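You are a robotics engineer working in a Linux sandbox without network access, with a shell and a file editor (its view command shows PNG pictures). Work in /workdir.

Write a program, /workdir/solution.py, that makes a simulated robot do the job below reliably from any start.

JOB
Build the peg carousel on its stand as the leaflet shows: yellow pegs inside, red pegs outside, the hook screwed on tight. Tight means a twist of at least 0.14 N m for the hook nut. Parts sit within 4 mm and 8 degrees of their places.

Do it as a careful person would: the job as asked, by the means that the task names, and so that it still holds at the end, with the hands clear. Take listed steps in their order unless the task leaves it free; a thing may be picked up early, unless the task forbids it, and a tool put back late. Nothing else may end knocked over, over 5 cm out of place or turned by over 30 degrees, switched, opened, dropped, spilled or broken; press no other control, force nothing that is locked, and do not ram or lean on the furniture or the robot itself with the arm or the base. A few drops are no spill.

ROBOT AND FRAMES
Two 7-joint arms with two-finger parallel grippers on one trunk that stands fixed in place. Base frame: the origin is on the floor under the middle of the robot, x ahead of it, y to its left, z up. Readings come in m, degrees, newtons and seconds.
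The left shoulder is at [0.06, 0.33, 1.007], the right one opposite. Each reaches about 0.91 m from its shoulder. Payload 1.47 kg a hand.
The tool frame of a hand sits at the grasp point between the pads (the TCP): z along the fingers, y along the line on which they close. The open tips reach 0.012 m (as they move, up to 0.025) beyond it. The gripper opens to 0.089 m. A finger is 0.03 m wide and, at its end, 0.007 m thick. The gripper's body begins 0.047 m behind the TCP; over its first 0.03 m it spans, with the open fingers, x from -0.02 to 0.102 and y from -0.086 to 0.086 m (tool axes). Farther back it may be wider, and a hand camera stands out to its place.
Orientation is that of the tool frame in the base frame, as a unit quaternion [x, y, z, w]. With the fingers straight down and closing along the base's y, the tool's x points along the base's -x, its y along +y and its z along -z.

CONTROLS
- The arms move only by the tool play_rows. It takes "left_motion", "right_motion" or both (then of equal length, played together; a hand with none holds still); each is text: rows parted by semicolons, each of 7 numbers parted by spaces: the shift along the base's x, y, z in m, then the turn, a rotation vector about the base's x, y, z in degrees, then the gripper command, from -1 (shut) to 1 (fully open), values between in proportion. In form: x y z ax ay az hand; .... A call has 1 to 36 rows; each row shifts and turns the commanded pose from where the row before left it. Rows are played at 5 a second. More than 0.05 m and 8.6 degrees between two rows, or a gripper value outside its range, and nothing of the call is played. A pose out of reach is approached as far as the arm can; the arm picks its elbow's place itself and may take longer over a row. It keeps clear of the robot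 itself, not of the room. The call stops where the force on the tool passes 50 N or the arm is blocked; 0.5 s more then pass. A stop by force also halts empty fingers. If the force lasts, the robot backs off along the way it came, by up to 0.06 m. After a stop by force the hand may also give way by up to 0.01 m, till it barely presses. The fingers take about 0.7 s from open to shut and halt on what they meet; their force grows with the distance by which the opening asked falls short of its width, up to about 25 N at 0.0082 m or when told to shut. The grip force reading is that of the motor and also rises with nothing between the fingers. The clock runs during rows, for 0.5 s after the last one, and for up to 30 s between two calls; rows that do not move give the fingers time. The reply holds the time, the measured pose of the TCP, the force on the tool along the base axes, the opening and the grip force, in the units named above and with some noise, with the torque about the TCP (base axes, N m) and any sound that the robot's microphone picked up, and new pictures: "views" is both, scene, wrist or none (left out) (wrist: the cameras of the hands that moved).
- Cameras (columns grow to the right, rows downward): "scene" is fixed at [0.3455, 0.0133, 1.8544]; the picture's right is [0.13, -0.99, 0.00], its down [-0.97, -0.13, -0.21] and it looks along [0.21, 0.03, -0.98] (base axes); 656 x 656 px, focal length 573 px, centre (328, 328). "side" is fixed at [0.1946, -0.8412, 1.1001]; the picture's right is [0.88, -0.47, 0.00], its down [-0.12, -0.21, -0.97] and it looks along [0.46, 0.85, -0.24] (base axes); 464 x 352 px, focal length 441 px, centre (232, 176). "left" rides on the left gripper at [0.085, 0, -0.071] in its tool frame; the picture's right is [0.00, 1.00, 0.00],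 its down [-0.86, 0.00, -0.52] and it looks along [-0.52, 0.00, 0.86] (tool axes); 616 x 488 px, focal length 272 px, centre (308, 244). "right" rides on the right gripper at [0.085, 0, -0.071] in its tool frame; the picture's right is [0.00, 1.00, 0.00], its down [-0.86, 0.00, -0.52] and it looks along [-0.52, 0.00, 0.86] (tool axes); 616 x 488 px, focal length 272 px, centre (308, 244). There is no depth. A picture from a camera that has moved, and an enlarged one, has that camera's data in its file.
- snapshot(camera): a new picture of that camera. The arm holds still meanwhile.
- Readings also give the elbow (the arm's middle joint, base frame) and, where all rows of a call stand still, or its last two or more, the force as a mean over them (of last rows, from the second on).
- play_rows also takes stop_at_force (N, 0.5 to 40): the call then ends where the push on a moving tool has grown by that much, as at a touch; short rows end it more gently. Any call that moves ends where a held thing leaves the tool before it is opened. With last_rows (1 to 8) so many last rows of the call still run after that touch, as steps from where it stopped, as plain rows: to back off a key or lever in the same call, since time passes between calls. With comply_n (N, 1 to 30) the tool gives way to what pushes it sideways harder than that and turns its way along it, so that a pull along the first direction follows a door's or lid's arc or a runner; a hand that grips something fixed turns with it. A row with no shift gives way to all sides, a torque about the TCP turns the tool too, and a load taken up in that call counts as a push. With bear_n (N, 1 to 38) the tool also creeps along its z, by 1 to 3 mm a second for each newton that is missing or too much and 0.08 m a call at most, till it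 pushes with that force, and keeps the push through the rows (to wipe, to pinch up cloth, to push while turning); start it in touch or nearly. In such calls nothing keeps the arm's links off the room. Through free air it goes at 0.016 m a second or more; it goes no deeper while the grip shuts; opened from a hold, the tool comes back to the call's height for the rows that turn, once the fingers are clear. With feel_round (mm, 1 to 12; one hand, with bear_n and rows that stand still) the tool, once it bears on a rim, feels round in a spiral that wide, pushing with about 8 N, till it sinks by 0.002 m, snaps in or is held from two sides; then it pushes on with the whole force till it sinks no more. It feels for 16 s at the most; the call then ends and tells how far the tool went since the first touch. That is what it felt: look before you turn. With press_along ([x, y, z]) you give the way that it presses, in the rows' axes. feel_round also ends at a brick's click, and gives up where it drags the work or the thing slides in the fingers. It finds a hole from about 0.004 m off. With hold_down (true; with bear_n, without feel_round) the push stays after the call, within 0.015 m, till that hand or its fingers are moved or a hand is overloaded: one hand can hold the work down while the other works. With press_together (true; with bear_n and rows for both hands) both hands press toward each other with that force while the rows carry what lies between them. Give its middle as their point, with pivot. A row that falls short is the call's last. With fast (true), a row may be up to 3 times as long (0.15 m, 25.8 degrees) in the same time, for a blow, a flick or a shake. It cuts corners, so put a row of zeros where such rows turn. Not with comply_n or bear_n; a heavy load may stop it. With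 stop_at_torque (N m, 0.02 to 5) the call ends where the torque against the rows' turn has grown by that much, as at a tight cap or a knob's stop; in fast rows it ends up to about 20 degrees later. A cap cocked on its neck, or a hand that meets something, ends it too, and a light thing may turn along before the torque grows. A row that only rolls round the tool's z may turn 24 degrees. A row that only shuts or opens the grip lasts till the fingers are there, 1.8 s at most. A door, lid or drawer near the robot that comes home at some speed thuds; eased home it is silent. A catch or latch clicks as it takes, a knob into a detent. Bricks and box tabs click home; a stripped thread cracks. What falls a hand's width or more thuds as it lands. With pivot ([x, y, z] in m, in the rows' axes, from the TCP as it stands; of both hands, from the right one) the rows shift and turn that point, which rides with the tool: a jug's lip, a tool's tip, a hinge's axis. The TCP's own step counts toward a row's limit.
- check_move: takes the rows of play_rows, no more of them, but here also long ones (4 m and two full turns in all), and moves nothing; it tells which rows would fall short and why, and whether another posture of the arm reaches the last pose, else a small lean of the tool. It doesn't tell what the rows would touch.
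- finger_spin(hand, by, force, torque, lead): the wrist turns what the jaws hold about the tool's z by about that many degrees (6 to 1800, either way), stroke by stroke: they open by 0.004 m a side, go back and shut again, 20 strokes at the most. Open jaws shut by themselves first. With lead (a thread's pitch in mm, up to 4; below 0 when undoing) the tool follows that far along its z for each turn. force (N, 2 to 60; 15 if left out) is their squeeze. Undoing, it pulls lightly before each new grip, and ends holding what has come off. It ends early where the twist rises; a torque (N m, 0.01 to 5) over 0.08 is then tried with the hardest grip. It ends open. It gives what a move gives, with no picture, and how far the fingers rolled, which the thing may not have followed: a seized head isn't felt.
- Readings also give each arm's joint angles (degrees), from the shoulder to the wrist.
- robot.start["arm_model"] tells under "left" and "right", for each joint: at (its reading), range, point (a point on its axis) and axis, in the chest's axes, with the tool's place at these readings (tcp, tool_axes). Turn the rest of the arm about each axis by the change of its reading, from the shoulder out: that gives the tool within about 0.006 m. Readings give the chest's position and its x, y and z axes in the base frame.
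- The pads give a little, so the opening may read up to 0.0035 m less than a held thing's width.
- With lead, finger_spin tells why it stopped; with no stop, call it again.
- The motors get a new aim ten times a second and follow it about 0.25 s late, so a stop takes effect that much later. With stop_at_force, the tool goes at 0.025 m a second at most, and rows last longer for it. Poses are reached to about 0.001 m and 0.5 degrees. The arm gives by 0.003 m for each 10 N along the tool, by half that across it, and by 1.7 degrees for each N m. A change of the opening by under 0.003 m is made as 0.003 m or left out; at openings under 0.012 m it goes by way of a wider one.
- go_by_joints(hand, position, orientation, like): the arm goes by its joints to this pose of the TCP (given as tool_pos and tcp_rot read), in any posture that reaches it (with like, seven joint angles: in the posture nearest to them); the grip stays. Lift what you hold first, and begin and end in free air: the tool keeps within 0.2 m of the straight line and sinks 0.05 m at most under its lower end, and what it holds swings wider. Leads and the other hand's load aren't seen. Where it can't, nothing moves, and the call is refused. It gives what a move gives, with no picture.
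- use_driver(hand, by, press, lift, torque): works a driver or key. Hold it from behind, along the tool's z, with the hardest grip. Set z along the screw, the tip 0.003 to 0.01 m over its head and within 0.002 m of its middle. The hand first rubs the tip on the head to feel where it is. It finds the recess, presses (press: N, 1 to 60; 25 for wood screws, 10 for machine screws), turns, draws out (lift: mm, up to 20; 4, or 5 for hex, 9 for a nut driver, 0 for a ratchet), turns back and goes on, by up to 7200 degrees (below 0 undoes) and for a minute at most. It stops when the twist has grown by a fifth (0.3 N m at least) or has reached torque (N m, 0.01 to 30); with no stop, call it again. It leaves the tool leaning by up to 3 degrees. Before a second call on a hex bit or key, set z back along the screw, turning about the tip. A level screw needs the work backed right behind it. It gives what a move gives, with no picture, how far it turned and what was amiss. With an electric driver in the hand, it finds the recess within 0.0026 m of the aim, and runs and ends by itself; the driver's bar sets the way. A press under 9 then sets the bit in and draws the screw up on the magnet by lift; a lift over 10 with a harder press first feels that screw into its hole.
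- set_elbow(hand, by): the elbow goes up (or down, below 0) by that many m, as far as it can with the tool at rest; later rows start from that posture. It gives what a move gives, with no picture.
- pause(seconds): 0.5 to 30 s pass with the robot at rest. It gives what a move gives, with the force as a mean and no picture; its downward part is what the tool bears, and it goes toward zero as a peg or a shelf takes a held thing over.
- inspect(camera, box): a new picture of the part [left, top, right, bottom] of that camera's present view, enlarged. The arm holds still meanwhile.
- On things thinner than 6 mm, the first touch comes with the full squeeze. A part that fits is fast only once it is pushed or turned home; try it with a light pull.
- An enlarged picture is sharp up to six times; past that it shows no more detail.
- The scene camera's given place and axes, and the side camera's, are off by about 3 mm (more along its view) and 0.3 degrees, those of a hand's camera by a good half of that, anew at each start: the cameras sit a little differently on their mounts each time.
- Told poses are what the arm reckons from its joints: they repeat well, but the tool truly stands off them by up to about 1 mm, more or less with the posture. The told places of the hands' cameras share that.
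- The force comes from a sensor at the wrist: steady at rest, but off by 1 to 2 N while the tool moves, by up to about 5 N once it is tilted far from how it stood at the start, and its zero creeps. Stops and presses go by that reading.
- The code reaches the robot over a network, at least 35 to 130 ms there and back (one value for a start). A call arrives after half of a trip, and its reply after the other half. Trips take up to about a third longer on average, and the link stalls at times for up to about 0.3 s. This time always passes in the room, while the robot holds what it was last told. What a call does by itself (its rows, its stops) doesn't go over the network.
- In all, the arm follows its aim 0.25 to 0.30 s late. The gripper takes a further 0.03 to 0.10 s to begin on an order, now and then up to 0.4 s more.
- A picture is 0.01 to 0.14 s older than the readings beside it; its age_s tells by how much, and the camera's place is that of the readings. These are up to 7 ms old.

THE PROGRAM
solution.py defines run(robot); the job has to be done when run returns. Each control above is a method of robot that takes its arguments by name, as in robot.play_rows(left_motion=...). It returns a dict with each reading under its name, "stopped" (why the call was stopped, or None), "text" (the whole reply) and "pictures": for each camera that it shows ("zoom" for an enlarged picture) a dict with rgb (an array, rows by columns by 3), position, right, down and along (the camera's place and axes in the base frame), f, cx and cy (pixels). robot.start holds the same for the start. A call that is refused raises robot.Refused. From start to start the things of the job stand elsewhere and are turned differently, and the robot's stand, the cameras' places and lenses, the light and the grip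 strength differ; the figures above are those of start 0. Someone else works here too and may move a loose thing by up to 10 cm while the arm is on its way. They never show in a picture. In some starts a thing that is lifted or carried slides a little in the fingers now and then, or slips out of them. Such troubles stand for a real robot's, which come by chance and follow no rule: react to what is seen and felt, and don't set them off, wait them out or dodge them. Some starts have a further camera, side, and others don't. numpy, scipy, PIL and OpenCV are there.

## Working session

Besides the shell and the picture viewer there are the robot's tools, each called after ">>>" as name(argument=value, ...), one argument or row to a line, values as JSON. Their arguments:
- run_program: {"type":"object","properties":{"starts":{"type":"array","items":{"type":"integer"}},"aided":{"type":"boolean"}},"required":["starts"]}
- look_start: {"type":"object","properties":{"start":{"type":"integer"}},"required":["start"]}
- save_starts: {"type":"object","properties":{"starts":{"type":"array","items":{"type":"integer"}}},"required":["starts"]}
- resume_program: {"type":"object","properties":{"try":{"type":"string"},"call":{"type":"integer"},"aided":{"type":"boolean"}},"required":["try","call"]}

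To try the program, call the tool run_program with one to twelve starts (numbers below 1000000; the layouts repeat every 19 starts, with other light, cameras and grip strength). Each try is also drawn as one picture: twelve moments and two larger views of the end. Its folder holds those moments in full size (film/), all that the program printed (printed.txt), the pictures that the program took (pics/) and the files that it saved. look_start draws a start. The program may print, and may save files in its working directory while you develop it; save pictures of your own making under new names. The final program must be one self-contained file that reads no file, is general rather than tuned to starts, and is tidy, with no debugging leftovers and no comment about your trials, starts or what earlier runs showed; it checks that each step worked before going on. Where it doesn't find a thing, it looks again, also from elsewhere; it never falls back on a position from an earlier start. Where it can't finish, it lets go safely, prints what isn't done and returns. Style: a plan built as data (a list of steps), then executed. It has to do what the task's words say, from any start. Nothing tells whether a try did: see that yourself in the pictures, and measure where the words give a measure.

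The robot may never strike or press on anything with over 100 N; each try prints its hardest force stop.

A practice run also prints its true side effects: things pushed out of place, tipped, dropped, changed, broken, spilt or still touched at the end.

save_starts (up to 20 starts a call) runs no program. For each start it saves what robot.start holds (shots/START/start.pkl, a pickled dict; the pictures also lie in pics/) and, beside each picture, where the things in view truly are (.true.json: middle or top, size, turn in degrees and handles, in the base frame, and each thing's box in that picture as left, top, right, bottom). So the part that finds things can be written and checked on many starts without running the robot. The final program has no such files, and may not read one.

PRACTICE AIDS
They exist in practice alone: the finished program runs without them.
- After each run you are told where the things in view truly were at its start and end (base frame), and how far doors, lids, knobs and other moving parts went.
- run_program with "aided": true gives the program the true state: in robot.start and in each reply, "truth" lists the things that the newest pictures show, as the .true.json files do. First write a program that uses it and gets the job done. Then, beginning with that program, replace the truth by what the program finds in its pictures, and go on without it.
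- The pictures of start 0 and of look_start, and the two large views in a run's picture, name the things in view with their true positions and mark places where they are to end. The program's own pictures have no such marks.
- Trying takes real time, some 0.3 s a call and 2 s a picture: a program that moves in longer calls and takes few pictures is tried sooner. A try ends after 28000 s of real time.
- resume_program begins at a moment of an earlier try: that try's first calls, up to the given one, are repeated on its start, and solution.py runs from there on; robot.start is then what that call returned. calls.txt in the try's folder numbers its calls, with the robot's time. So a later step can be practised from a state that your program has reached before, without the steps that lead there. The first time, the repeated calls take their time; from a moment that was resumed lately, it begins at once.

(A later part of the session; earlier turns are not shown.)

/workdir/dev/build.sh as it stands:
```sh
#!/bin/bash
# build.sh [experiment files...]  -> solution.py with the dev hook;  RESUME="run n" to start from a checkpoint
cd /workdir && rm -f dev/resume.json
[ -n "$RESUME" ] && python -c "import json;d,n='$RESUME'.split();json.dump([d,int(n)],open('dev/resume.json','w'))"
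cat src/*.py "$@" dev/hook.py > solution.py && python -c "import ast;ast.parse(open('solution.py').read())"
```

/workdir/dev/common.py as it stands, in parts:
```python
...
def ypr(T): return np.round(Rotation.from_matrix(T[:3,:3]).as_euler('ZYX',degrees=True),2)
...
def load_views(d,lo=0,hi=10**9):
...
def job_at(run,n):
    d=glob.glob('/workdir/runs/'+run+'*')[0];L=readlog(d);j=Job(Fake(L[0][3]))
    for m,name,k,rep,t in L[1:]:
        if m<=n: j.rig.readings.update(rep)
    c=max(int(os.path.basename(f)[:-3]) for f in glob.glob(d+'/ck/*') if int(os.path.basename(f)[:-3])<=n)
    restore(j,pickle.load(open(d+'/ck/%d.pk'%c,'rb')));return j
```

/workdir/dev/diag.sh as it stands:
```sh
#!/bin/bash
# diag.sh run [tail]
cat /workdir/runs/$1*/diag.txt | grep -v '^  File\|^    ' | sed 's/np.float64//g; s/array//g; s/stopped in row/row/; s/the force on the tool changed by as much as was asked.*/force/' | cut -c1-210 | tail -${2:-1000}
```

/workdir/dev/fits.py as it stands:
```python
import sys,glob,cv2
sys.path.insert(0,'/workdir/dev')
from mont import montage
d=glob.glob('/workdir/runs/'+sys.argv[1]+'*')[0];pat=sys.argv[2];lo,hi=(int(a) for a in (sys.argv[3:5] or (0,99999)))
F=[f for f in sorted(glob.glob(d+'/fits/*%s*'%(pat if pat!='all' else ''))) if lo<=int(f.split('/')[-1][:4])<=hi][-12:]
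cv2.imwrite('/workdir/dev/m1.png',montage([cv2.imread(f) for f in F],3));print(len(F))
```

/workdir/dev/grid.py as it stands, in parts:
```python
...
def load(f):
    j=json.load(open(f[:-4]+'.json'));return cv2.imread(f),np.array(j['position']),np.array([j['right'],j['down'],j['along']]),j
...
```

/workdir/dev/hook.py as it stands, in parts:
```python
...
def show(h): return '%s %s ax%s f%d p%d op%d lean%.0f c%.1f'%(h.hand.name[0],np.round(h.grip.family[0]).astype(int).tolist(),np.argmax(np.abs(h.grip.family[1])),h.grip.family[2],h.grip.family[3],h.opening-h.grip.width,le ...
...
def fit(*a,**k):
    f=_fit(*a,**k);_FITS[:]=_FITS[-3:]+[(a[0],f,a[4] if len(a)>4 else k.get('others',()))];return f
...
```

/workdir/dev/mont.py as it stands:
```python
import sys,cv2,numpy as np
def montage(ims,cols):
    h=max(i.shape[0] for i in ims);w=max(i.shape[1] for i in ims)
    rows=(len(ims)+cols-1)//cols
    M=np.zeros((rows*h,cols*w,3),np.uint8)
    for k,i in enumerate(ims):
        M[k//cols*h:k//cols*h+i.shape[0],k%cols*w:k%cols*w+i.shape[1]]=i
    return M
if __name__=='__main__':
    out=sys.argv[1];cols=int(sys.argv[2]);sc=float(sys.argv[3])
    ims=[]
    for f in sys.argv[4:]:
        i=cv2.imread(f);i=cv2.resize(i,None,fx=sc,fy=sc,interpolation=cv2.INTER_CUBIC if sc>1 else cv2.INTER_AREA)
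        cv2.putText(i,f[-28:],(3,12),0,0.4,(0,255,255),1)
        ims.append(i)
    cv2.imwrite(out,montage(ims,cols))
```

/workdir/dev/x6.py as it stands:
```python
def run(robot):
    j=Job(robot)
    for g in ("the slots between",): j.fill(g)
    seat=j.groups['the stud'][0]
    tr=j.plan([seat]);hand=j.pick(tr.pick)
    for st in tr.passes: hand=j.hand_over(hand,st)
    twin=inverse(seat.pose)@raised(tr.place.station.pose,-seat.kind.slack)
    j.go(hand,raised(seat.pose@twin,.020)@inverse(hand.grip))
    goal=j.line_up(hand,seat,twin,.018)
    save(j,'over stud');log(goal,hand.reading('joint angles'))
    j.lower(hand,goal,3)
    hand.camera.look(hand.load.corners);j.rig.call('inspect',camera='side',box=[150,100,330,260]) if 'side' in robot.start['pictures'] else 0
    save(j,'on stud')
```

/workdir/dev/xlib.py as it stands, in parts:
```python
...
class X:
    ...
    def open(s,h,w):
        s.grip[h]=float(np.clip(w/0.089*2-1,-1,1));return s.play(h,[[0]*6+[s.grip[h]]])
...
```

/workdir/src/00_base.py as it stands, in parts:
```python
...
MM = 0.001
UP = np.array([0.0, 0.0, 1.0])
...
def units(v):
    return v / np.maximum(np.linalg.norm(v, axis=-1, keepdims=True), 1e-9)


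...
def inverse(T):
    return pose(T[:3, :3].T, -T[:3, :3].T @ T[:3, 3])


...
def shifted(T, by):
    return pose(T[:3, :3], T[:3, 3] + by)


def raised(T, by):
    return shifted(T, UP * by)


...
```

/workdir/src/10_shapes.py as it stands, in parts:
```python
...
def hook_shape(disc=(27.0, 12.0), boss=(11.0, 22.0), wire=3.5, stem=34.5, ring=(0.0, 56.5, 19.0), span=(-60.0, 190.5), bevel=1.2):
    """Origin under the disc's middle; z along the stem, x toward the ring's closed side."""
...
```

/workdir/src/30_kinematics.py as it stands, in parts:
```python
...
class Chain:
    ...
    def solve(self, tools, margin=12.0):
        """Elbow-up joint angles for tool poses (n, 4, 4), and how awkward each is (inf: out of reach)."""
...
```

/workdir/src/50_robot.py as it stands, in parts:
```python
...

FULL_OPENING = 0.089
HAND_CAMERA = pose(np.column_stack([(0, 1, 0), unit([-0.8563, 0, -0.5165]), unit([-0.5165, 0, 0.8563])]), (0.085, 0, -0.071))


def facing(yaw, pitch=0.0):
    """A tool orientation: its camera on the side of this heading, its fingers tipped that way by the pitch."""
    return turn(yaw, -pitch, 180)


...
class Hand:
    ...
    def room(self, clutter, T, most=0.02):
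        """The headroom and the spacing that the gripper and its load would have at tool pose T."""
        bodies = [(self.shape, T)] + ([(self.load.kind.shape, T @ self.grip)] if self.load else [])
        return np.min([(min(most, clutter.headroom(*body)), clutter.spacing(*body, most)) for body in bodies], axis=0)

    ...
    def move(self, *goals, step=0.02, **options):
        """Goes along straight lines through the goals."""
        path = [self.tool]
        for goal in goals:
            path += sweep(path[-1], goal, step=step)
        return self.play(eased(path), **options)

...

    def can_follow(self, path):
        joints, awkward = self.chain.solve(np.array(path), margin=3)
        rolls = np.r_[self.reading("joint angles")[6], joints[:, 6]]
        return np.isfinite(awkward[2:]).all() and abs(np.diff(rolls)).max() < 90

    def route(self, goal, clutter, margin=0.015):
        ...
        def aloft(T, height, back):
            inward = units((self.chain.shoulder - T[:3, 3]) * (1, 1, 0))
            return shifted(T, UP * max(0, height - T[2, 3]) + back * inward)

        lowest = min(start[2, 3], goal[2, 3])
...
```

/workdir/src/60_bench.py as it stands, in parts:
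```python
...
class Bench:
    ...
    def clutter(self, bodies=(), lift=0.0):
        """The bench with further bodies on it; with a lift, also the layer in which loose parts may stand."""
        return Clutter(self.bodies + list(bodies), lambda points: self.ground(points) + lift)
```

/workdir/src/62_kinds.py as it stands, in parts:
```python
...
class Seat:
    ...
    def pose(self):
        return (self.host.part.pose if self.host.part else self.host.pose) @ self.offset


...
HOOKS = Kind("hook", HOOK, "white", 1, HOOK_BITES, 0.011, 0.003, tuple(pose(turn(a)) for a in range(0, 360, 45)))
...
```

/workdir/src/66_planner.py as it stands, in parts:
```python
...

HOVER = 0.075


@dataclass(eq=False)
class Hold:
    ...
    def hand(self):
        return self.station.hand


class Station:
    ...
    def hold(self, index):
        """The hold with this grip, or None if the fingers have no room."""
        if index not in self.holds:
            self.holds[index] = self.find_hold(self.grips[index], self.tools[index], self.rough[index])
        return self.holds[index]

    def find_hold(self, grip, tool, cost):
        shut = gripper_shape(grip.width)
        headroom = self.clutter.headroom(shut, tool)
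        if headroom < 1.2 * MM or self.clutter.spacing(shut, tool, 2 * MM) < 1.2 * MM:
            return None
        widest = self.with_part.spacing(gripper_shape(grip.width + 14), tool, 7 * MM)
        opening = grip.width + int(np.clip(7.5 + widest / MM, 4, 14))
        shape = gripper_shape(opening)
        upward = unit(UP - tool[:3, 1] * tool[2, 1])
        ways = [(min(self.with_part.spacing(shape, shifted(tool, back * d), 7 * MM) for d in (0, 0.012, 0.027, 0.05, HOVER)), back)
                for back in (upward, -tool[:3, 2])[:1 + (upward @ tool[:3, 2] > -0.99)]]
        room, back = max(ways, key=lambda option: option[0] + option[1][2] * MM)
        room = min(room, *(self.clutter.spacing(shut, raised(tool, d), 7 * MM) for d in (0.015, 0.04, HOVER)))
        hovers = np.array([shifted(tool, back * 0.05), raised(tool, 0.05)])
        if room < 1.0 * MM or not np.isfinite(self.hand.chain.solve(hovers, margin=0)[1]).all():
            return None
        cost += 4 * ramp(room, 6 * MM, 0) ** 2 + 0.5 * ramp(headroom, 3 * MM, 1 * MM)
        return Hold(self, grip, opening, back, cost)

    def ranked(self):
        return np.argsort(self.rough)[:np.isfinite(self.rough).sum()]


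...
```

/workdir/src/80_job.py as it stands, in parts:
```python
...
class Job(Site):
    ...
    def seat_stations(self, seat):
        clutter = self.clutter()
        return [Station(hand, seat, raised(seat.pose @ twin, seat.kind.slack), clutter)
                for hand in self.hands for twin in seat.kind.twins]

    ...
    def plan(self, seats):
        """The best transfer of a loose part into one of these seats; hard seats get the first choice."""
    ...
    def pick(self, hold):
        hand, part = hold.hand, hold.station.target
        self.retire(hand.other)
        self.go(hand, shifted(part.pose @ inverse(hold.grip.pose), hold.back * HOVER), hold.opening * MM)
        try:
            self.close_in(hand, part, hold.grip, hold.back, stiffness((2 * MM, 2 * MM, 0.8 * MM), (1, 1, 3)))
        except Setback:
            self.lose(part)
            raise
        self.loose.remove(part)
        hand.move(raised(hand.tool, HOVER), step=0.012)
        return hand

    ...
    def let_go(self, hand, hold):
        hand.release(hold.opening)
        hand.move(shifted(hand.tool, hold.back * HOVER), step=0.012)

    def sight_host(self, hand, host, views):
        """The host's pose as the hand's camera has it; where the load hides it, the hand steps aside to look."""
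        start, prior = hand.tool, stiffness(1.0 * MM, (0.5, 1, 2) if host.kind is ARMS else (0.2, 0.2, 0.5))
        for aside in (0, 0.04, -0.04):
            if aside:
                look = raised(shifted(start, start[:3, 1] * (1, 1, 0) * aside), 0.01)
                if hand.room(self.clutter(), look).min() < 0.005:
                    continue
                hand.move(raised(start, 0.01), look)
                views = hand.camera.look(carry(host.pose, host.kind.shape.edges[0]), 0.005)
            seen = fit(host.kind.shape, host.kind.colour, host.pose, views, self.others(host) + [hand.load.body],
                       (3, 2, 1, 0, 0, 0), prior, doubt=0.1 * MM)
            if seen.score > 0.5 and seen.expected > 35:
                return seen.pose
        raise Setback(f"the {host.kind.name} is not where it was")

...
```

```bash
cd /workdir && cat src/64_survey.py; cat > dev/t_hook.py <<'E'
exec(open('/workdir/dev/common.py').read())
j=job_at('010',200)
seat=j.groups['the stud'][0]
print(seat.pose)
G=[(k,g) for k,g in enumerate(HOOKS.grips) if g.family[0][2]>50 and g.family[3]==0]
for k,g in G: print(k,g.family,g.offset,round(g.cost,2),inverse(g.pose)[:3,3]*1e3)
for s in j.seat_stations(seat):
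    print(s.hand.name,ypr(s.pose),[(k,round(s.rough[k],2)) for k in s.ranked()])
E
python dev/t_hook.py
```

```text
# ---------------------------------------------------------------- finding the loose parts

CELL = 2 * MM
SPACE = np.array([(-0.225, -0.525, -0.008), (0.33, 0.525, 0.125)])
TRIAL_TURNS = np.array([turn(yaw) @ R for yaw in (0, 30, 60) for R in Rotation.create_group("O").as_matrix()])


class Chart:
    """One view's masks for one kind: pixels of its colour, those not yet explained, and those that are background."""

    def __init__(self, view, kind, bench):
        def mask(*names):
            return cv2.dilate(np.any([view.colour(name) > 127 for name in names], axis=0).astype(np.uint8), disc)

        size = 2 * int(1.0 * MM * view.f / (view.eye[2] - bench.mat[2, 3])) + 1
        disc = cv2.getStructuringElement(cv2.MORPH_ELLIPSE, (size, size))
        self.view, self.coloured = view, mask(kind.colour)
        self.fresh = self.coloured.copy()
        if kind.colour == "white":
            pixels = np.indices(view.size[::-1] // 4)[::-1].transpose(1, 2, 0) * 4 + 2.0
            table = bench.over_table(view.at_height(pixels, bench.mat[2, 3] - MAT_THICK)).astype(np.uint8)
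            self.coloured = cv2.morphologyEx(self.coloured, cv2.MORPH_OPEN, np.ones((size + 2, size + 2)))
            self.fresh = self.coloured & cv2.resize(table, self.coloured.shape[::-1], interpolation=cv2.INTER_NEAREST)
            self.background = cv2.erode((view.colour("bench") > 127).astype(np.uint8), disc) & ~mask("white")
        else:
            self.background = 1 - mask("blue", "yellow", "red", "glare")

    def tells(self, mask, points, known):
        """Which points this view shows, sharply enough, on the pixels of the mask."""
        pixels, depth = self.view.project(points)
        column, row = np.clip(pixels, 0, self.view.size - 1).astype(int).T
        hit = (mask[row, column] > 0) & (depth < 2 * MM * self.view.f)
        hit[hit] = self.view.shows(points[hit], known)
        return hit


def carve(charts, bench, known):
    """The points over the table that two views have in the colour and none shows as background."""
    origin = bench.mat @ pose(None, SPACE[0])
    nx, ny, nz = ((SPACE[1] - SPACE[0]) / CELL).astype(int)
    votes = np.zeros((nz, nx, ny), np.uint8)
    for chart in charts:
        view = chart.view
        lens = np.array([[view.f, 0, view.centre[0] - 0.5], [0, view.f, view.centre[1] - 0.5], [0, 0, 1]])
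        x, y, z, at = (lens @ (inverse(view.pose) @ origin)[:3]).T
        for level in range(nz if chart.fresh.any() else 0):
            warp = np.column_stack([y * CELL, x * CELL, at + z * CELL * level])
            votes[level] += cv2.warpPerspective(chart.coloured, warp, (ny, nx), flags=cv2.INTER_NEAREST | cv2.WARP_INVERSE_MAP)
    points = carry(origin, np.argwhere(votes >= 2)[:, [1, 2, 0]] * CELL)
    points = points[(points[:, 2] > bench.ground(points)) & ~bench.by_leaflet(points)]
    for chart in charts:
        points = points[~chart.tells(chart.background, points, known)]
    return outside(points, known, 0)


def unexplained(points, charts, known):
    """The points that two views show on coloured pixels which no known thing accounts for."""
    return points[sum(chart.tells(chart.fresh, points, known).astype(int) for chart in charts) >= 2]


def outside(points, bodies, by):
    """The points that are farther than this from all the bodies."""
    for shape, T in bodies:
        local = within(T, points)
        near = np.linalg.norm(local - shape.middle, axis=1) < shape.radius + by
        near[near] = shape.distance(local[near]) < by
        points = points[~near]
    return points


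def lumps(points, least):
    """The connected groups of at least so many points, the largest first."""
    if len(points) < least:
        return []
    cells = tuple(((points - points.min(0)) / (2 * CELL)).astype(int).T)
    filled = np.zeros(np.max(cells, axis=1) + 1, bool)
    filled[cells] = True
    labels = ndimage.label(filled, np.ones((3, 3, 3)))[0][cells]
    sizes = np.bincount(labels)
    return [points[labels == label] for label in np.argsort(-sizes) if sizes[label] >= least]


def guesses(kind, lump, solid, bench, count):
    """Distinct poses, at a lump of the carved solid, at which the kind's shape lies best within that solid."""
    shape = kind.shape
    low, high = lump.min(0) - shape.radius, lump.max(0) + shape.radius
    empty = np.ones(((high - low) / CELL).astype(int) + 2, bool)
    empty[tuple(np.round((solid[((solid > low) & (solid < high)).all(1)] - low) / CELL).astype(int).T)] = False
    away = ndimage.gaussian_filter(ndimage.distance_transform_edt(empty, CELL), 0.6)
    chart = np.stack([away, *np.gradient(away, CELL)], -1).astype(np.float32)
    model = thinned(shape.cloud, shape.radius / 7)
    centre = model.mean(0)
    seeds = [lump[np.linalg.norm(lump - lump.mean(0), axis=1).argmin()]]
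    while len(seeds) < 12:
        distance = cKDTree(seeds).query(lump)[0]
        if distance.max() < 0.6 * shape.radius:
            break
        seeds.append(lump[distance.argmax()])
    R, at = np.tile(TRIAL_TURNS, (len(seeds), 1, 1)), np.repeat(seeds, len(TRIAL_TURNS), axis=0)
    damping = len(model) * 0.02 * np.diag([1, 1, 1] + [0.2 * shape.radius ** 2] * 3)
    for step in range(24):
        arms = (model - centre) @ R.transpose(0, 2, 1)
        index = ((arms + (at - low)[:, None]) / CELL + 0.5).astype(int).transpose(2, 0, 1)
        values = chart.reshape(-1, 4)[np.ravel_multi_index(index, away.shape, mode="clip")]
        cost = np.minimum(values[..., 0], 4 * MM).mean(1)
        slope = np.concatenate([values[..., 1:], np.cross(arms, values[..., 1:])], -1)
        weighted = (slope / np.hypot(1, values[..., :1] / (4 * MM))).transpose(0, 2, 1)
        move = -np.linalg.solve(weighted @ slope + damping, weighted @ values[..., :1])[..., 0]
        R, at = Rotation.from_rotvec(move[:, 3:]).as_matrix() @ R, at + move[:, :3]
        if step in (7, 15, 23):
            best = np.argsort(cost)[:max(100, len(cost) // 2)]
            R, at, cost = R[best], at[best], cost[best]
    probes = shape.middle + np.diag(np.ptp(shape.corners, axis=0)) / 2
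    cost[cKDTree(lump).query(at)[0] > 0.25 * shape.radius] = np.inf
    chosen, twins = [], HALF_TURNS[:1 + (shape is PEG)]
    for T in (pose(r, a - r @ centre) for r, a, c in zip(R, at, cost) if c < min(cost.min() + 0.8 * MM, 2.5 * MM)):
        corners = carry(T, shape.corners)
        alike = (abs(carry(T @ twin, probes) - carry(other, probes)).max() < 4 * MM for other in chosen for twin in twins)
        if len(chosen) < count and (corners[:, 2] > bench.ground(corners) - 6 * MM).all() and not any(alike):
            chosen.append(T)
    return chosen


def best_fit(kind, poses, views, known):
    """The best fit of the kind's shape from several first guesses, if there is any."""
    rough = [fit(kind.shape, kind.colour, T, views, known, (4, 3, 2, 1, 0), stride=3) for T in poses]
    rough.sort(key=lambda f: -f.merit)
    fine = [fit(kind.shape, kind.colour, f.pose, views, known, (2, 1, 0, 0)) for f in rough[:2]]
    return max(fine, key=lambda f: f.merit, default=None)


def overlap(part, bodies):
    """Whether a good share of the part would lie inside the bodies."""
    points = carry(part.pose, part.kind.shape.cloud)
    return len(outside(points, bodies, 0.5 * MM)) < 0.7 * len(points)


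def find_parts(kind, views, bench, known):
    """The parts of a kind that the views show besides the known bodies, the surest first."""
    charts, known, found = [Chart(view, kind, bench) for view in views], list(known), []
    for chart, body in itertools.product(charts, known):
        if body[0] not in (RACKS, MAT):
            chart.view.paint(chart.fresh, body, 0, 2 * MM)
    solid = carve(charts, bench, known)
    waiting = [solid]
    while waiting:
        lump, *others = lumps(unexplained(waiting.pop(), charts, known), 100) or [None]
        waiting += others[::-1]
        best = lump is not None and best_fit(kind, guesses(kind, lump, solid, bench, 8), views, known)
        part = best and Part(kind, best.pose, best.score)
        if part and part.score > 0.35 and not overlap(part, known):
            found.append(part)
            known.append(part.body)
            for chart in charts:
                chart.view.paint(chart.fresh, part.body, 0, 2 * MM)
            solid, rest = outside(solid, [part.body], 1 * MM), outside(lump, [part.body], 2 * MM)
            waiting += [rest] if len(rest) < len(lump) - 50 else []
    return sorted(found, key=lambda part: -part.score)
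[[ 0.866  -0.5001  0.      0.6803]
 [ 0.5001  0.866   0.     -0.0098]
 [ 0.      0.      1.      0.8296]
 [ 0.      0.      0.      1.    ]]
0 ((0, 0, 56.5), (0, 1, 0), 1, 0) (0, 1.5) 0.35 [ 0.      0.     79.8243]
1 ((0, 0, 56.5), (0, 1, 0), 1, 0) (0, 4.5) 0.35 [ 0.      0.     76.8243]
2 ((0, 0, 56.5), (0, 1, 0), 1, 0) (0, 9) 0.35 [ 0.      0.     72.3243]
3 ((0, 0, 56.5), (0, 1, 0), 1, 0) (0, 18) 0.0 [ 0.      0.     63.3243]
4 ((0, 0, 56.5), (0, 1, 0), 1, 0) (-7, 1.5) 0.13 [-7.      0.     79.8243]
5 ((0, 0, 56.5), (0, 1, 0), 1, 0) (-7, 4.5) 0.12 [-7.      0.     76.8243]
6 ((0, 0, 56.5), (0, 1, 0), 1, 0) (-7, 9) 0.12 [-7.      0.     72.3243]
7 ((0, 0, 56.5), (0, 1, 0), 1, 0) (-7, 18) 0.12 [-7.      0.     63.3243]
8 ((0, 0, 56.5), (0, 1, 0), 1, 0) (7, 1.5) 0.22 [ 7.      0.     79.8243]
9 ((0, 0, 56.5), (0, 1, 0), 1, 0) (7, 4.5) 0.12 [ 7.      0.     76.8243]
10 ((0, 0, 56.5), (0, 1, 0), 1, 0) (7, 9) 0.12 [ 7.      0.     72.3243]
11 ((0, 0, 56.5), (0, 1, 0), 1, 0) (7, 18) 0.12 [ 7.      0.     63.3243]
12 ((0, 0, 56.5), (0, 1, 0), 1, 0) (-12, 1.5) 0.87 [-12.       0.      79.8243]
13 ((0, 0, 56.5), (0, 1, 0), 1, 0) (-12, 4.5) 0.65 [-12.       0.      76.8243]
14 ((0, 0, 56.5), (0, 1, 0), 1, 0) (-12, 9) 0.65 [-12.       0.      72.3243]
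15 ((0, 0, 56.5), (0, 1, 0), 1, 0) (-12, 18) 0.7 [-12.       0.      63.3243]
16 ((0, 0, 56.5), (0, 1, 0), 1, 0) (12, 1.5) 0.87 [12.      0.     79.8243]
17 ((0, 0, 56.5), (0, 1, 0), 1, 0) (12, 4.5) 0.44 [12.      0.     76.8243]
18 ((0, 0, 56.5), (0, 1, 0), 1, 0) (12, 9) 0.2 [12.      0.     72.3243]
19 ((0, 0, 56.5), (0, 1, 0), 1, 0) (12, 18) 0.2 [12.      0.     63.3243]
354 ((0, 0, 56.5), (0, 1, 0), -1, 0) (0, 1.5) 0.35 [ 0.      0.     79.8243]
355 ((0, 0, 56.5), (0, 1, 0), -1, 0) (0, 4.5) 0.35 [ 0.      0.     76.8243]
356 ((0, 0, 56.5), (0, 1, 0), -1, 0) (0, 9) 0.35 [ 0.      0.     72.3243]
357 ((0, 0, 56.5), (0, 1, 0), -1, 0) (0, 18) 0.0 [ 0.      0.     63.3243]
358 ((0, 0, 56.5), (0, 1, 0), -1, 0) (-7, 1.5) 0.22 [ 7.      0.     79.8243]
359 ((0, 0, 56.5), (0, 1, 0), -1, 0) (-7, 4.5) 0.12 [ 7.      0.     76.8243]
360 ((0, 0, 56.5), (0, 1, 0), -1, 0) (-7, 9) 0.12 [ 7.      0.     72.3243]
361 ((0, 0, 56.5), (0, 1, 0), -1, 0) (-7, 18) 0.12 [ 7.      0.     63.3243]
362 ((0, 0, 56.5), (0, 1, 0), -1, 0) (7, 1.5) 0.13 [-7.      0.     79.8243]
363 ((0, 0, 56.5), (0, 1, 0), -1, 0) (7, 4.5) 0.12 [-7.      0.     76.8243]
364 ((0, 0, 56.5), (0, 1, 0), -1, 0) (7, 9) 0.12 [-7.      0.     72.3243]
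365 ((0, 0, 56.5), (0, 1, 0), -1, 0) (7, 18) 0.12 [-7.      0.     63.3243]
366 ((0, 0, 56.5), (0, 1, 0), -1, 0) (-12, 1.5) 0.87 [12.      0.     79.8243]
367 ((0, 0, 56.5), (0, 1, 0), -1, 0) (-12, 4.5) 0.44 [12.      0.     76.8243]
368 ((0, 0, 56.5), (0, 1, 0), -1, 0) (-12, 9) 0.2 [12.      0.     72.3243]
369 ((0, 0, 56.5), (0, 1, 0), -1, 0) (-12, 18) 0.2 [12.      0.     63.3243]
370 ((0, 0, 56.5), (0, 1, 0), -1, 0) (12, 1.5) 0.87 [-12.       0.      79.8243]
371 ((0, 0, 56.5), (0, 1, 0), -1, 0) (12, 4.5) 0.65 [-12.       0.      76.8243]
372 ((0, 0, 56.5), (0, 1, 0), -1, 0) (12, 9) 0.65 [-12.       0.      72.3243]
373 ((0, 0, 56.5), (0, 1, 0), -1, 0) (12, 18) 0.7 [-12.       0.      63.3243]
left [30.01  0.    0.  ] []
left [75.01  0.    0.  ] []
left [120.01   0.     0.  ] []
left [165.01   0.     0.  ] []
left [-149.99    0.      0.  ] []
left [-104.99    0.      0.  ] []
left [-59.99   0.     0.  ] []
left [-14.99   0.     0.  ] []
right [30.01  0.    0.  ] [(np.int64(357), np.float64(0.59))]
right [75.01  0.    0.  ] [(np.int64(357), np.float64(0.59)), (np.int64(3), np.float64(0.59))]
right [120.01   0.     0.  ] [(np.int64(357), np.float64(0.59)), (np.int64(3), np.float64(0.59))]
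right [165.01   0.     0.  ] [(np.int64(3), np.float64(0.59)), (np.int64(357), np.float64(0.63))]
right [-149.99    0.      0.  ] [(np.int64(3), np.float64(0.59))]
right [-104.99    0.      0.  ] [(np.int64(357), np.float64(0.59)), (np.int64(3), np.float64(0.59))]
right [-59.99   0.     0.  ] [(np.int64(357), np.float64(0.59)), (np.int64(3), np.float64(0.59))]
right [-14.99   0.     0.  ] [(np.int64(357), np.float64(0.59)), (np.int64(3), np.float64(0.63))]
```

```bash
cd /workdir && cat > dev/t_hook.py <<'E'
exec(open('/workdir/dev/common.py').read())
j=job_at('010',200)
for hub in [(0.68,-0.01),(0.68,0.0),(0.68,0.09),(0.68,-0.11),(.63,0)]:
  for h in j.hands:
    out=[]
    for z in (0.86,0.892,0.915,0.945,0.97,1.0):
        T=pose(facing(0),(*hub,z))
        q,a=h.chain.solve(T[None],margin=-60)
        out.append('%.0f/%.0f'%(q[0][3],q[0][5]))
    print(hub,h.name,h.chain.shoulder,out)
E
python dev/t_hook.py; python - <<'E'
import json,glob
import numpy as np
for s in range(19):
    f=glob.glob(f'/workdir/shots/{s}/start.pkl')
    if f:
        import pickle
        d=pickle.load(open(f[0],'rb'));print(s,np.round(d['chest position'],3),np.round(d['chest axes'][0],3))
E
python -c "
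import pickle;d=pickle.load(open('/workdir/dev/hubs.pkl','rb'));print(d if not isinstance(d,dict) else {k:(v if not hasattr(v,'shape') else v[:3,3].round(3) if v.shape==(4,4) else v) for k,v in d.items()})" | cut -c1-1500
```

```text
(0.68, -0.01) left [0.0601 0.33   1.0069] ['43/77', '36/83', '23/91', '23/94', '23/96', '23/98']
(0.68, -0.01) right [ 0.0601 -0.33    1.0069] ['51/74', '46/79', '41/83', '27/92', '23/96', '23/98']
(0.68, 0.0) left [0.0601 0.33   1.0069] ['47/75', '42/81', '35/86', '23/94', '23/96', '23/98']
(0.68, 0.0) right [ 0.0601 -0.33    1.0069] ['47/75', '42/81', '35/86', '23/94', '23/96', '23/98']
(0.68, 0.09) left [0.0601 0.33   1.0069] ['69/66', '66/70', '63/74', '59/78', '54/83', '46/89']
(0.68, 0.09) right [ 0.0601 -0.33    1.0069] ['23/86', '23/88', '23/90', '23/93', '23/95', '23/97']
(0.68, -0.11) left [0.0601 0.33   1.0069] ['23/86', '23/88', '23/90', '23/92', '23/94', '23/97']
(0.68, -0.11) right [ 0.0601 -0.33    1.0069] ['72/65', '69/69', '67/72', '63/77', '58/81', '51/87']
(0.63, 0) left [0.0601 0.33   1.0069] ['72/65', '69/69', '66/72', '62/77', '58/81', '51/87']
(0.63, 0) right [ 0.0601 -0.33    1.0069] ['72/65', '69/69', '66/72', '62/77', '58/81', '51/87']
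0 [0.    0.    1.007] [1. 0. 0.]
1 [-0.     0.     1.007] [1. 0. 0.]
2 [ 0.    -0.     1.007] [1. 0. 0.]
3 [-0.    -0.     1.007] [1. 0. 0.]
4 [-0.    -0.     1.007] [1. 0. 0.]
5 [-0.    -0.     1.007] [1. 0. 0.]
6 [-0.    -0.     1.007] [1. 0. 0.]
7 [-0.     0.     1.007] [1. 0. 0.]
8 [-0.     0.     1.007] [1. 0. 0.]
9 [0.    0.    1.007] [1. 0. 0.]
10 [-0.    -0.     1.007] [1. 0. 0.]
11 [0.    0.    1.007] [1. 0. 0.]
12 [-0.     0.     1.007] [1. 0. 0.]
13 [-0.    -0.     1.007] [1. 0. 0.]
14 [-0.    -0.     1.007] [1. 0. 0.]
15 [-0.    -0.     1.007] [1. 0. 0.]
16 [-0.     0.     1.007] [1. 0. 0.]
17 [ 0.    -0.     1.007] [1. 0. 0.]
18 [0.    0.    1.007] [1. 0. 0.]
{0: (np.float64(0.6899999999999997), np.float64(-0.013000000000000567)), 1: (np.float64(0.6859999999999997), np.float64(0.04799999999999949)), 2: (np.float64(0.6859999999999997), np.float64(-0.10300000000000065)), 3: (np.float64(0.5799999999999996), np.float64(0.03799999999999948)), 4: (np.float64(0.6869999999999997), np.float64(0.03699999999999948)), 5: (np.float64(0.6949999999999997), np.float64(0.045999999999999486)), 6: (np.float64(0.6349999999999997), np.float64(-0.0540000000000006)), 7: (np.float64(0.6259999999999997), np.float64(0.08699999999999952)), 8: (np.float64(0.6429999999999997), np.float64(-0.0030000000000005578)), 9: (np.float64(0.6359999999999997), np.float64(-0.0050000000000005596)), 10: (np.float64(0.6279999999999997), np.float64(-0.008000000000000562)), 11: (np.float64(0.5819999999999996), np.float64(0.04699999999999949)), 12: (np.float64(0.5799999999999996), np.float64(0.032999999999999474)), 13: (np.float64(0.6809999999999997), np.float64(-0.046000000000000596)), 14: (np.float64(0.6809999999999997), np.float64(0.03999999999999948)), 15: (np.float64(0.5779999999999996), np.float64(-0.06000000000000061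)), 16: (np.float64(0.5799999999999996), np.float64(-0.007000000000000561)), 17: (np.float64(0.6339999999999997), np.float64(0.04299999999999948)), 18: (np.float64(0.5739999999999996), np.float64(-0.010000000000000564))}
```

```bash
cd /workdir && python - <<'E'
import re
def sub(f,a,b):
    s=open(f).read(); assert s.count(a)==1,(f,a,s.count(a)); open(f,'w').write(s.replace(a,b))
sub('src/66_planner.py','''        hovers = np.array([shifted(tool, back * 0.05), raised(tool, 0.05)])
        if room < 1.0 * MM or not np.isfinite(self.hand.chain.solve(hovers, margin=0)[1]).all():
            return None
''','''        if isinstance(self.target, Seat):
            hovers = [shifted(tool, back * 0.02), raised(tool, self.target.kind.entry + 0.008)]
        else:
            hovers = [shifted(tool, back * HOVER), raised(tool, 0.05)]
        if room < 1.0 * MM or not self.hand.reaches(hovers, 4).all():
            return None
''')
sub('src/50_robot.py','''    def can_follow(self, path):
''','''    def reaches(self, poses, margin=3):
        return np.isfinite(self.chain.solve(np.array(poses), margin)[1])

    def inward(self, T):
        return units((self.chain.shoulder - T[:3, 3]) * (1, 1, 0))

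    def drawn_in(self, T):
        """The pose, brought as much nearer to the shoulder as is needed to reach it."""
        poses = [shifted(T, self.inward(T) * d) for d in np.arange(0, 0.1, 0.005)]
        return poses[self.reaches(poses, 4).argmax()]

    def withdraw(self, back):
        """Moves a hover's length along back; the later part may slant inward to stay within reach."""
        self.move(*(self.drawn_in(shifted(self.tool, back * d)) for d in (0.025, 0.05, HOVER)), step=0.012)

    def can_follow(self, path):
''')
sub('src/50_robot.py','''            inward = units((self.chain.shoulder - T[:3, 3]) * (1, 1, 0))
            return shifted(T, UP * max(0, height - T[2, 3]) + back * inward)
''','''            return shifted(T, UP * max(0, height - T[2, 3]) + back * self.inward(T))
''')
sub('src/50_robot.py','FULL_OPENING = 0.089\n','FULL_OPENING = 0.089\nHOVER = 0.075\n')
sub('src/66_planner.py','HOVER = 0.075\n\n\n','')
sub('src/80_job.py','''        hand.move(raised(hand.tool, HOVER), step=0.012)
''','''        hand.withdraw(UP)
''')
sub('src/80_job.py','''        hand.move(shifted(hand.tool, hold.back * HOVER), step=0.012)
''','''        hand.withdraw(hold.back)
''')
sub('src/80_job.py','''        for aside in (0, 0.04, -0.04):
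            if aside:
                look = raised(shifted(start, start[:3, 1] * (1, 1, 0) * aside), 0.01)
                if hand.room(self.clutter(), look).min() < 0.005:
                    continue
                hand.move(raised(start, 0.01), look)
''','''        for aside in ((0, 0), (-0.04, 0), (0, 0.04), (0, -0.04), (-0.03, 0.03), (-0.03, -0.03)):
            if any(aside):
                look = raised(shifted(start, start[:3, :2] @ aside * (1, 1, 0)), 0.005)
                if hand.room(self.clutter(), look).min() < 0.005 or not hand.reaches([look])[0]:
                    continue
                hand.move(raised(start, 0.005), look)
''')
E
cat > dev/t_hook.py <<'E'
exec(open('/workdir/dev/common.py').read())
j=job_at('010',200)
seat=j.groups['the stud'][0];t=time.time()
tr=j.plan([seat]);print(time.time()-t)
p=tr.pick.station.target;print(p.pose[:3,3],ypr(p.pose),show(tr.pick),show(tr.place),[(q.cost,q.taker.name,q.grip.family) for q in tr.passes])
E
python dev/t_hook.py
```

```text
12.51737117767334
[0.4512 0.1436 0.7649] [115.12  20.82  96.53] l [-15, 15, 6] ax2 f-1 p60 op12 lean11 c0.4 r [0, 0, 56] ax1 f-1 p0 op14 lean0 c0.6 [(np.float64(3.1646183734767868), 'right', ((0, 0, 56.5), (0, 1, 0), -1, 0))]
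```

```bash
cd /workdir && RESUME="010_start0 200" dev/build.sh dev/x6.py && grep -c . solution.py
```

```text
1660
```

>>> resume_program(
  try="010_start0",
  call=200,
)

```text
start 0: the program crashed; ended at 417 s after 20 calls; force stops 0; side effects: carousel hook is still touched; picture: runs/011_start0/film.png
truly, at the start (base frame, m): carousel arm middle [0.788, 0.211, 0.756], turned 65.0 degrees; hanging peg middle [0.485, -0.372, 0.77], turned -31.0 degrees; hanging peg middle [0.663, -0.309, 0.779], turned 42.0 degrees; carousel arm middle [0.531, 0.239, 0.754], turned 161.0 degrees; hanging peg middle [0.718, -0.161, 0.779], turned -52.0 degrees; hanging peg middle [0.737, -0.261, 0.779], turned 159.0 degrees; carousel arm middle [0.712, 0.311, 0.771], turned 6.0 degrees; hanging peg middle [0.62, -0.43, 0.779], turned -54.0 degrees; hanging peg middle [0.523, -0.034, 0.779], turned 48.0 degrees; carousel arm middle [0.675, 0.258, 0.768], turned 0.0 degrees; hanging peg middle [0.58, -0.419, 0.779], turned -84.0 degrees; hanging peg middle [0.542, -0.294, 0.779], turned 74.0 degrees; carousel arm middle [0.613, 0.421, 0.756], turned 172.0 degrees; hanging peg middle [0.732, -0.113, 0.779], turned 92.0 degrees; hanging peg middle [0.744, -0.329, 0.779], turned -150.0 degrees; carousel arm middle [0.626, 0.107, 0.756], turned 12.0 degrees
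truly, at the end (base frame, m): carousel arm middle [0.616, -0.048, 0.814], turned -150.0 degrees; hanging peg middle [0.485, -0.372, 0.77], turned -31.0 degrees; hanging peg middle [0.663, -0.309, 0.779], turned 42.0 degrees; carousel arm middle [0.615, 0.026, 0.813], turned 150.0 degrees; hanging peg middle [0.718, -0.161, 0.779], turned -52.0 degrees; hanging peg middle [0.737, -0.261, 0.779], turned 159.0 degrees; carousel arm middle [0.68, -0.085, 0.814], turned -90.0 degrees; hanging peg middle [0.62, -0.43, 0.779], turned -54.0 degrees; hanging peg middle [0.523, -0.034, 0.779], turned 48.0 degrees; carousel arm middle [0.679, 0.064, 0.814], turned 90.0 degrees; hanging peg middle [0.58, -0.419, 0.779], turned -84.0 degrees; hanging peg middle [0.542, -0.294, 0.779], turned 74.0 degrees; carousel arm middle [0.745, -0.047, 0.814], turned -30.0 degrees; hanging peg middle [0.732, -0.113, 0.779], turned 92.0 degrees; hanging peg middle [0.744, -0.329, 0.779], turned -150.0 degrees; carousel arm middle [0.744, 0.028, 0.813], turned 30.0 degrees
real 73 s, cpu 10 s, calls 221
Traceback (most recent call last):
  File "solution.py", line 1991, in run
    try: _run(REC)
         ~~~~^^^^^
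  File "solution.py", line 1891, in run
    goal=j.line_up(hand,seat,twin,.018)
  File "solution.py", line 1943, in g
    try: r=f(s,*a,**k)
           ~^^^^^^^^^^
  File "solution.py", line 1806, in line_up
    raise Setback(f"the {part.kind.name} has turned too far in the fingers")
<run_path>.Setback: the hook has turned too far in the fingers
```

```bash
cd /workdir && dev/diag.sh 011; ls runs/011_start0/fits; python dev/fits.py 011 all 200 230
```

```text
[201 358] plan ('hook', ([0.451, 0.144, 0.765]), ([115.,  21.,  96.]), 'l [-15, 15, 6] ax2 f-1 p60 op12 lean11 c0.4', '->', 0, 'r [0, 0, 56] ax1 f-1 p0 op14 lean0 c0.6', [(3.2)]) 9.2s
[205 381]    refit hook 0.81 205 [ 0.1  0.7 -0.4  0.3 -0.1  0.1]
[208 385]    seized 12.2 [-0.1  0.1 -0.6] 25.5
[209 387]   pass
[211 395]    in hand 0.60 [ 0.9  0.8 -2.  -0.1  0.   0.4]
[213 400]    refit hook 0.81 112 [ 1.7 -1.7  1.4 -0.3 -0.1 -0.7]
[216 404]    seized 8.0 [0.6 0.3 0.5] 24.9
[219 413] CK 218 passed
[221 416]    in hand 0.80 [-1.   0.8 -0.  -0.3 -0.8 -0.1]
[221 416] SETBACK in line_up : the hook has turned too far in the fingers
[221 416] Traceback (most recent call last):
<run_path>.Setback: the hook has turned too far in the fingers

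0204_refit_1.jpg
0210_hand_2.jpg
0212_refit_3.jpg
0220_hand_4.jpg
4
```

View /workdir/dev/m1.png

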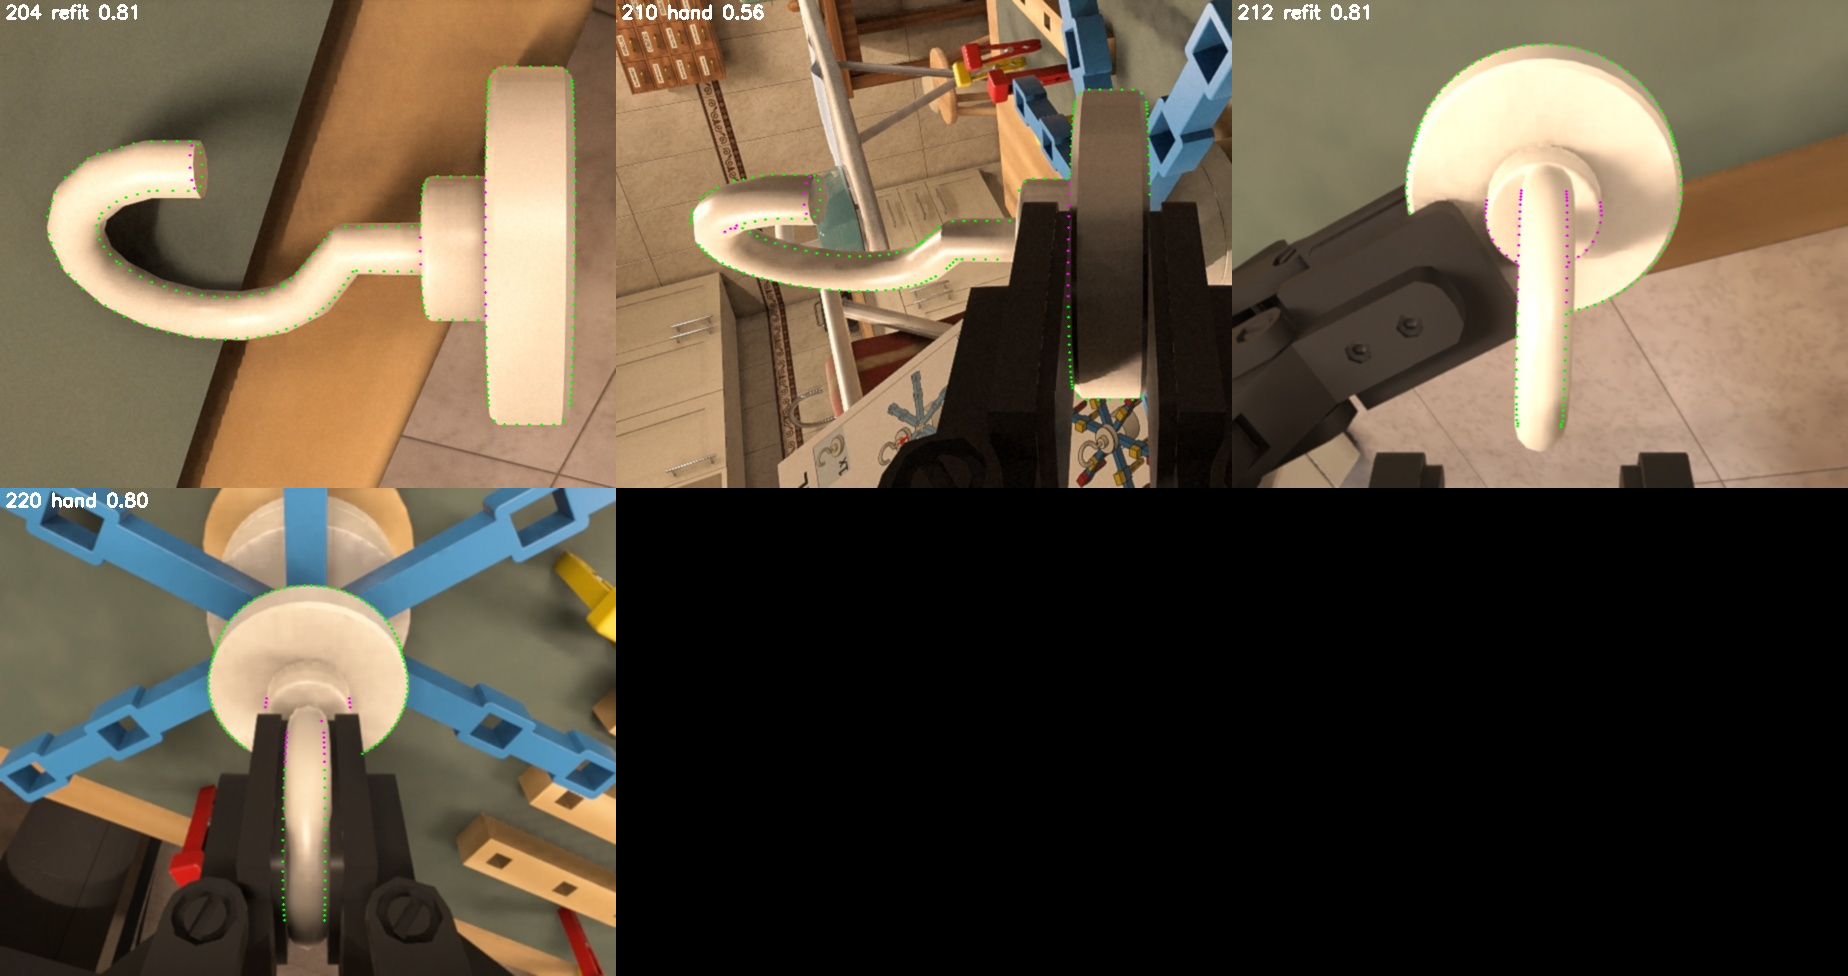

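```bash
cd /workdir && cat > dev/sub.py <<'E'
def sub(f,a,b):
    import glob
    f=glob.glob('/workdir/src/'+f+'*')[0] if '/' not in f else f
    s=open(f).read(); assert s.count(a)==1,(f,a,s.count(a)); open(f,'w').write(s.replace(a,b))
E
cat > dev/t_hookdim.py <<'E'
exec(open('/workdir/dev/common.py').read())
j=job_at('010',200)
rig,V=load_views('/workdir/runs/011_start0')
for v in V:
    m=j.rig.scene.mount if v.cam=='scene' else j.rig.hands[v.cam].camera.mount
    v.mount=m
p=[p for p in j.loose if p.kind is HOOKS][0]
v=V[0]
for wire,R,zc in itertools.product((3.5,4.0),(18,18.5,19),(56,56.5,57)):
    S=hook_shape(wire=wire,ring=(0,zc,R))
    f=fit(S,'white',p.pose,[v],(),(4,3,2,1,0,0,0),doubt=1e-4);print(wire,R,zc,round(f.score,3))
E
python dev/t_hookdim.py
```

```text
3.5 18 56 0.766
3.5 18 56.5 0.774
3.5 18 57 0.797
3.5 18.5 56 0.882
3.5 18.5 56.5 0.852
3.5 18.5 57 0.856
3.5 19 56 0.833
3.5 19 56.5 0.843
3.5 19 57 0.852
4.0 18 56 0.818
4.0 18 56.5 0.848
4.0 18 57 0.85
4.0 18.5 56 0.88
4.0 18.5 56.5 0.866
4.0 18.5 57 0.885
4.0 19 56 0.929
4.0 19 56.5 0.919
4.0 19 57 0.933
```

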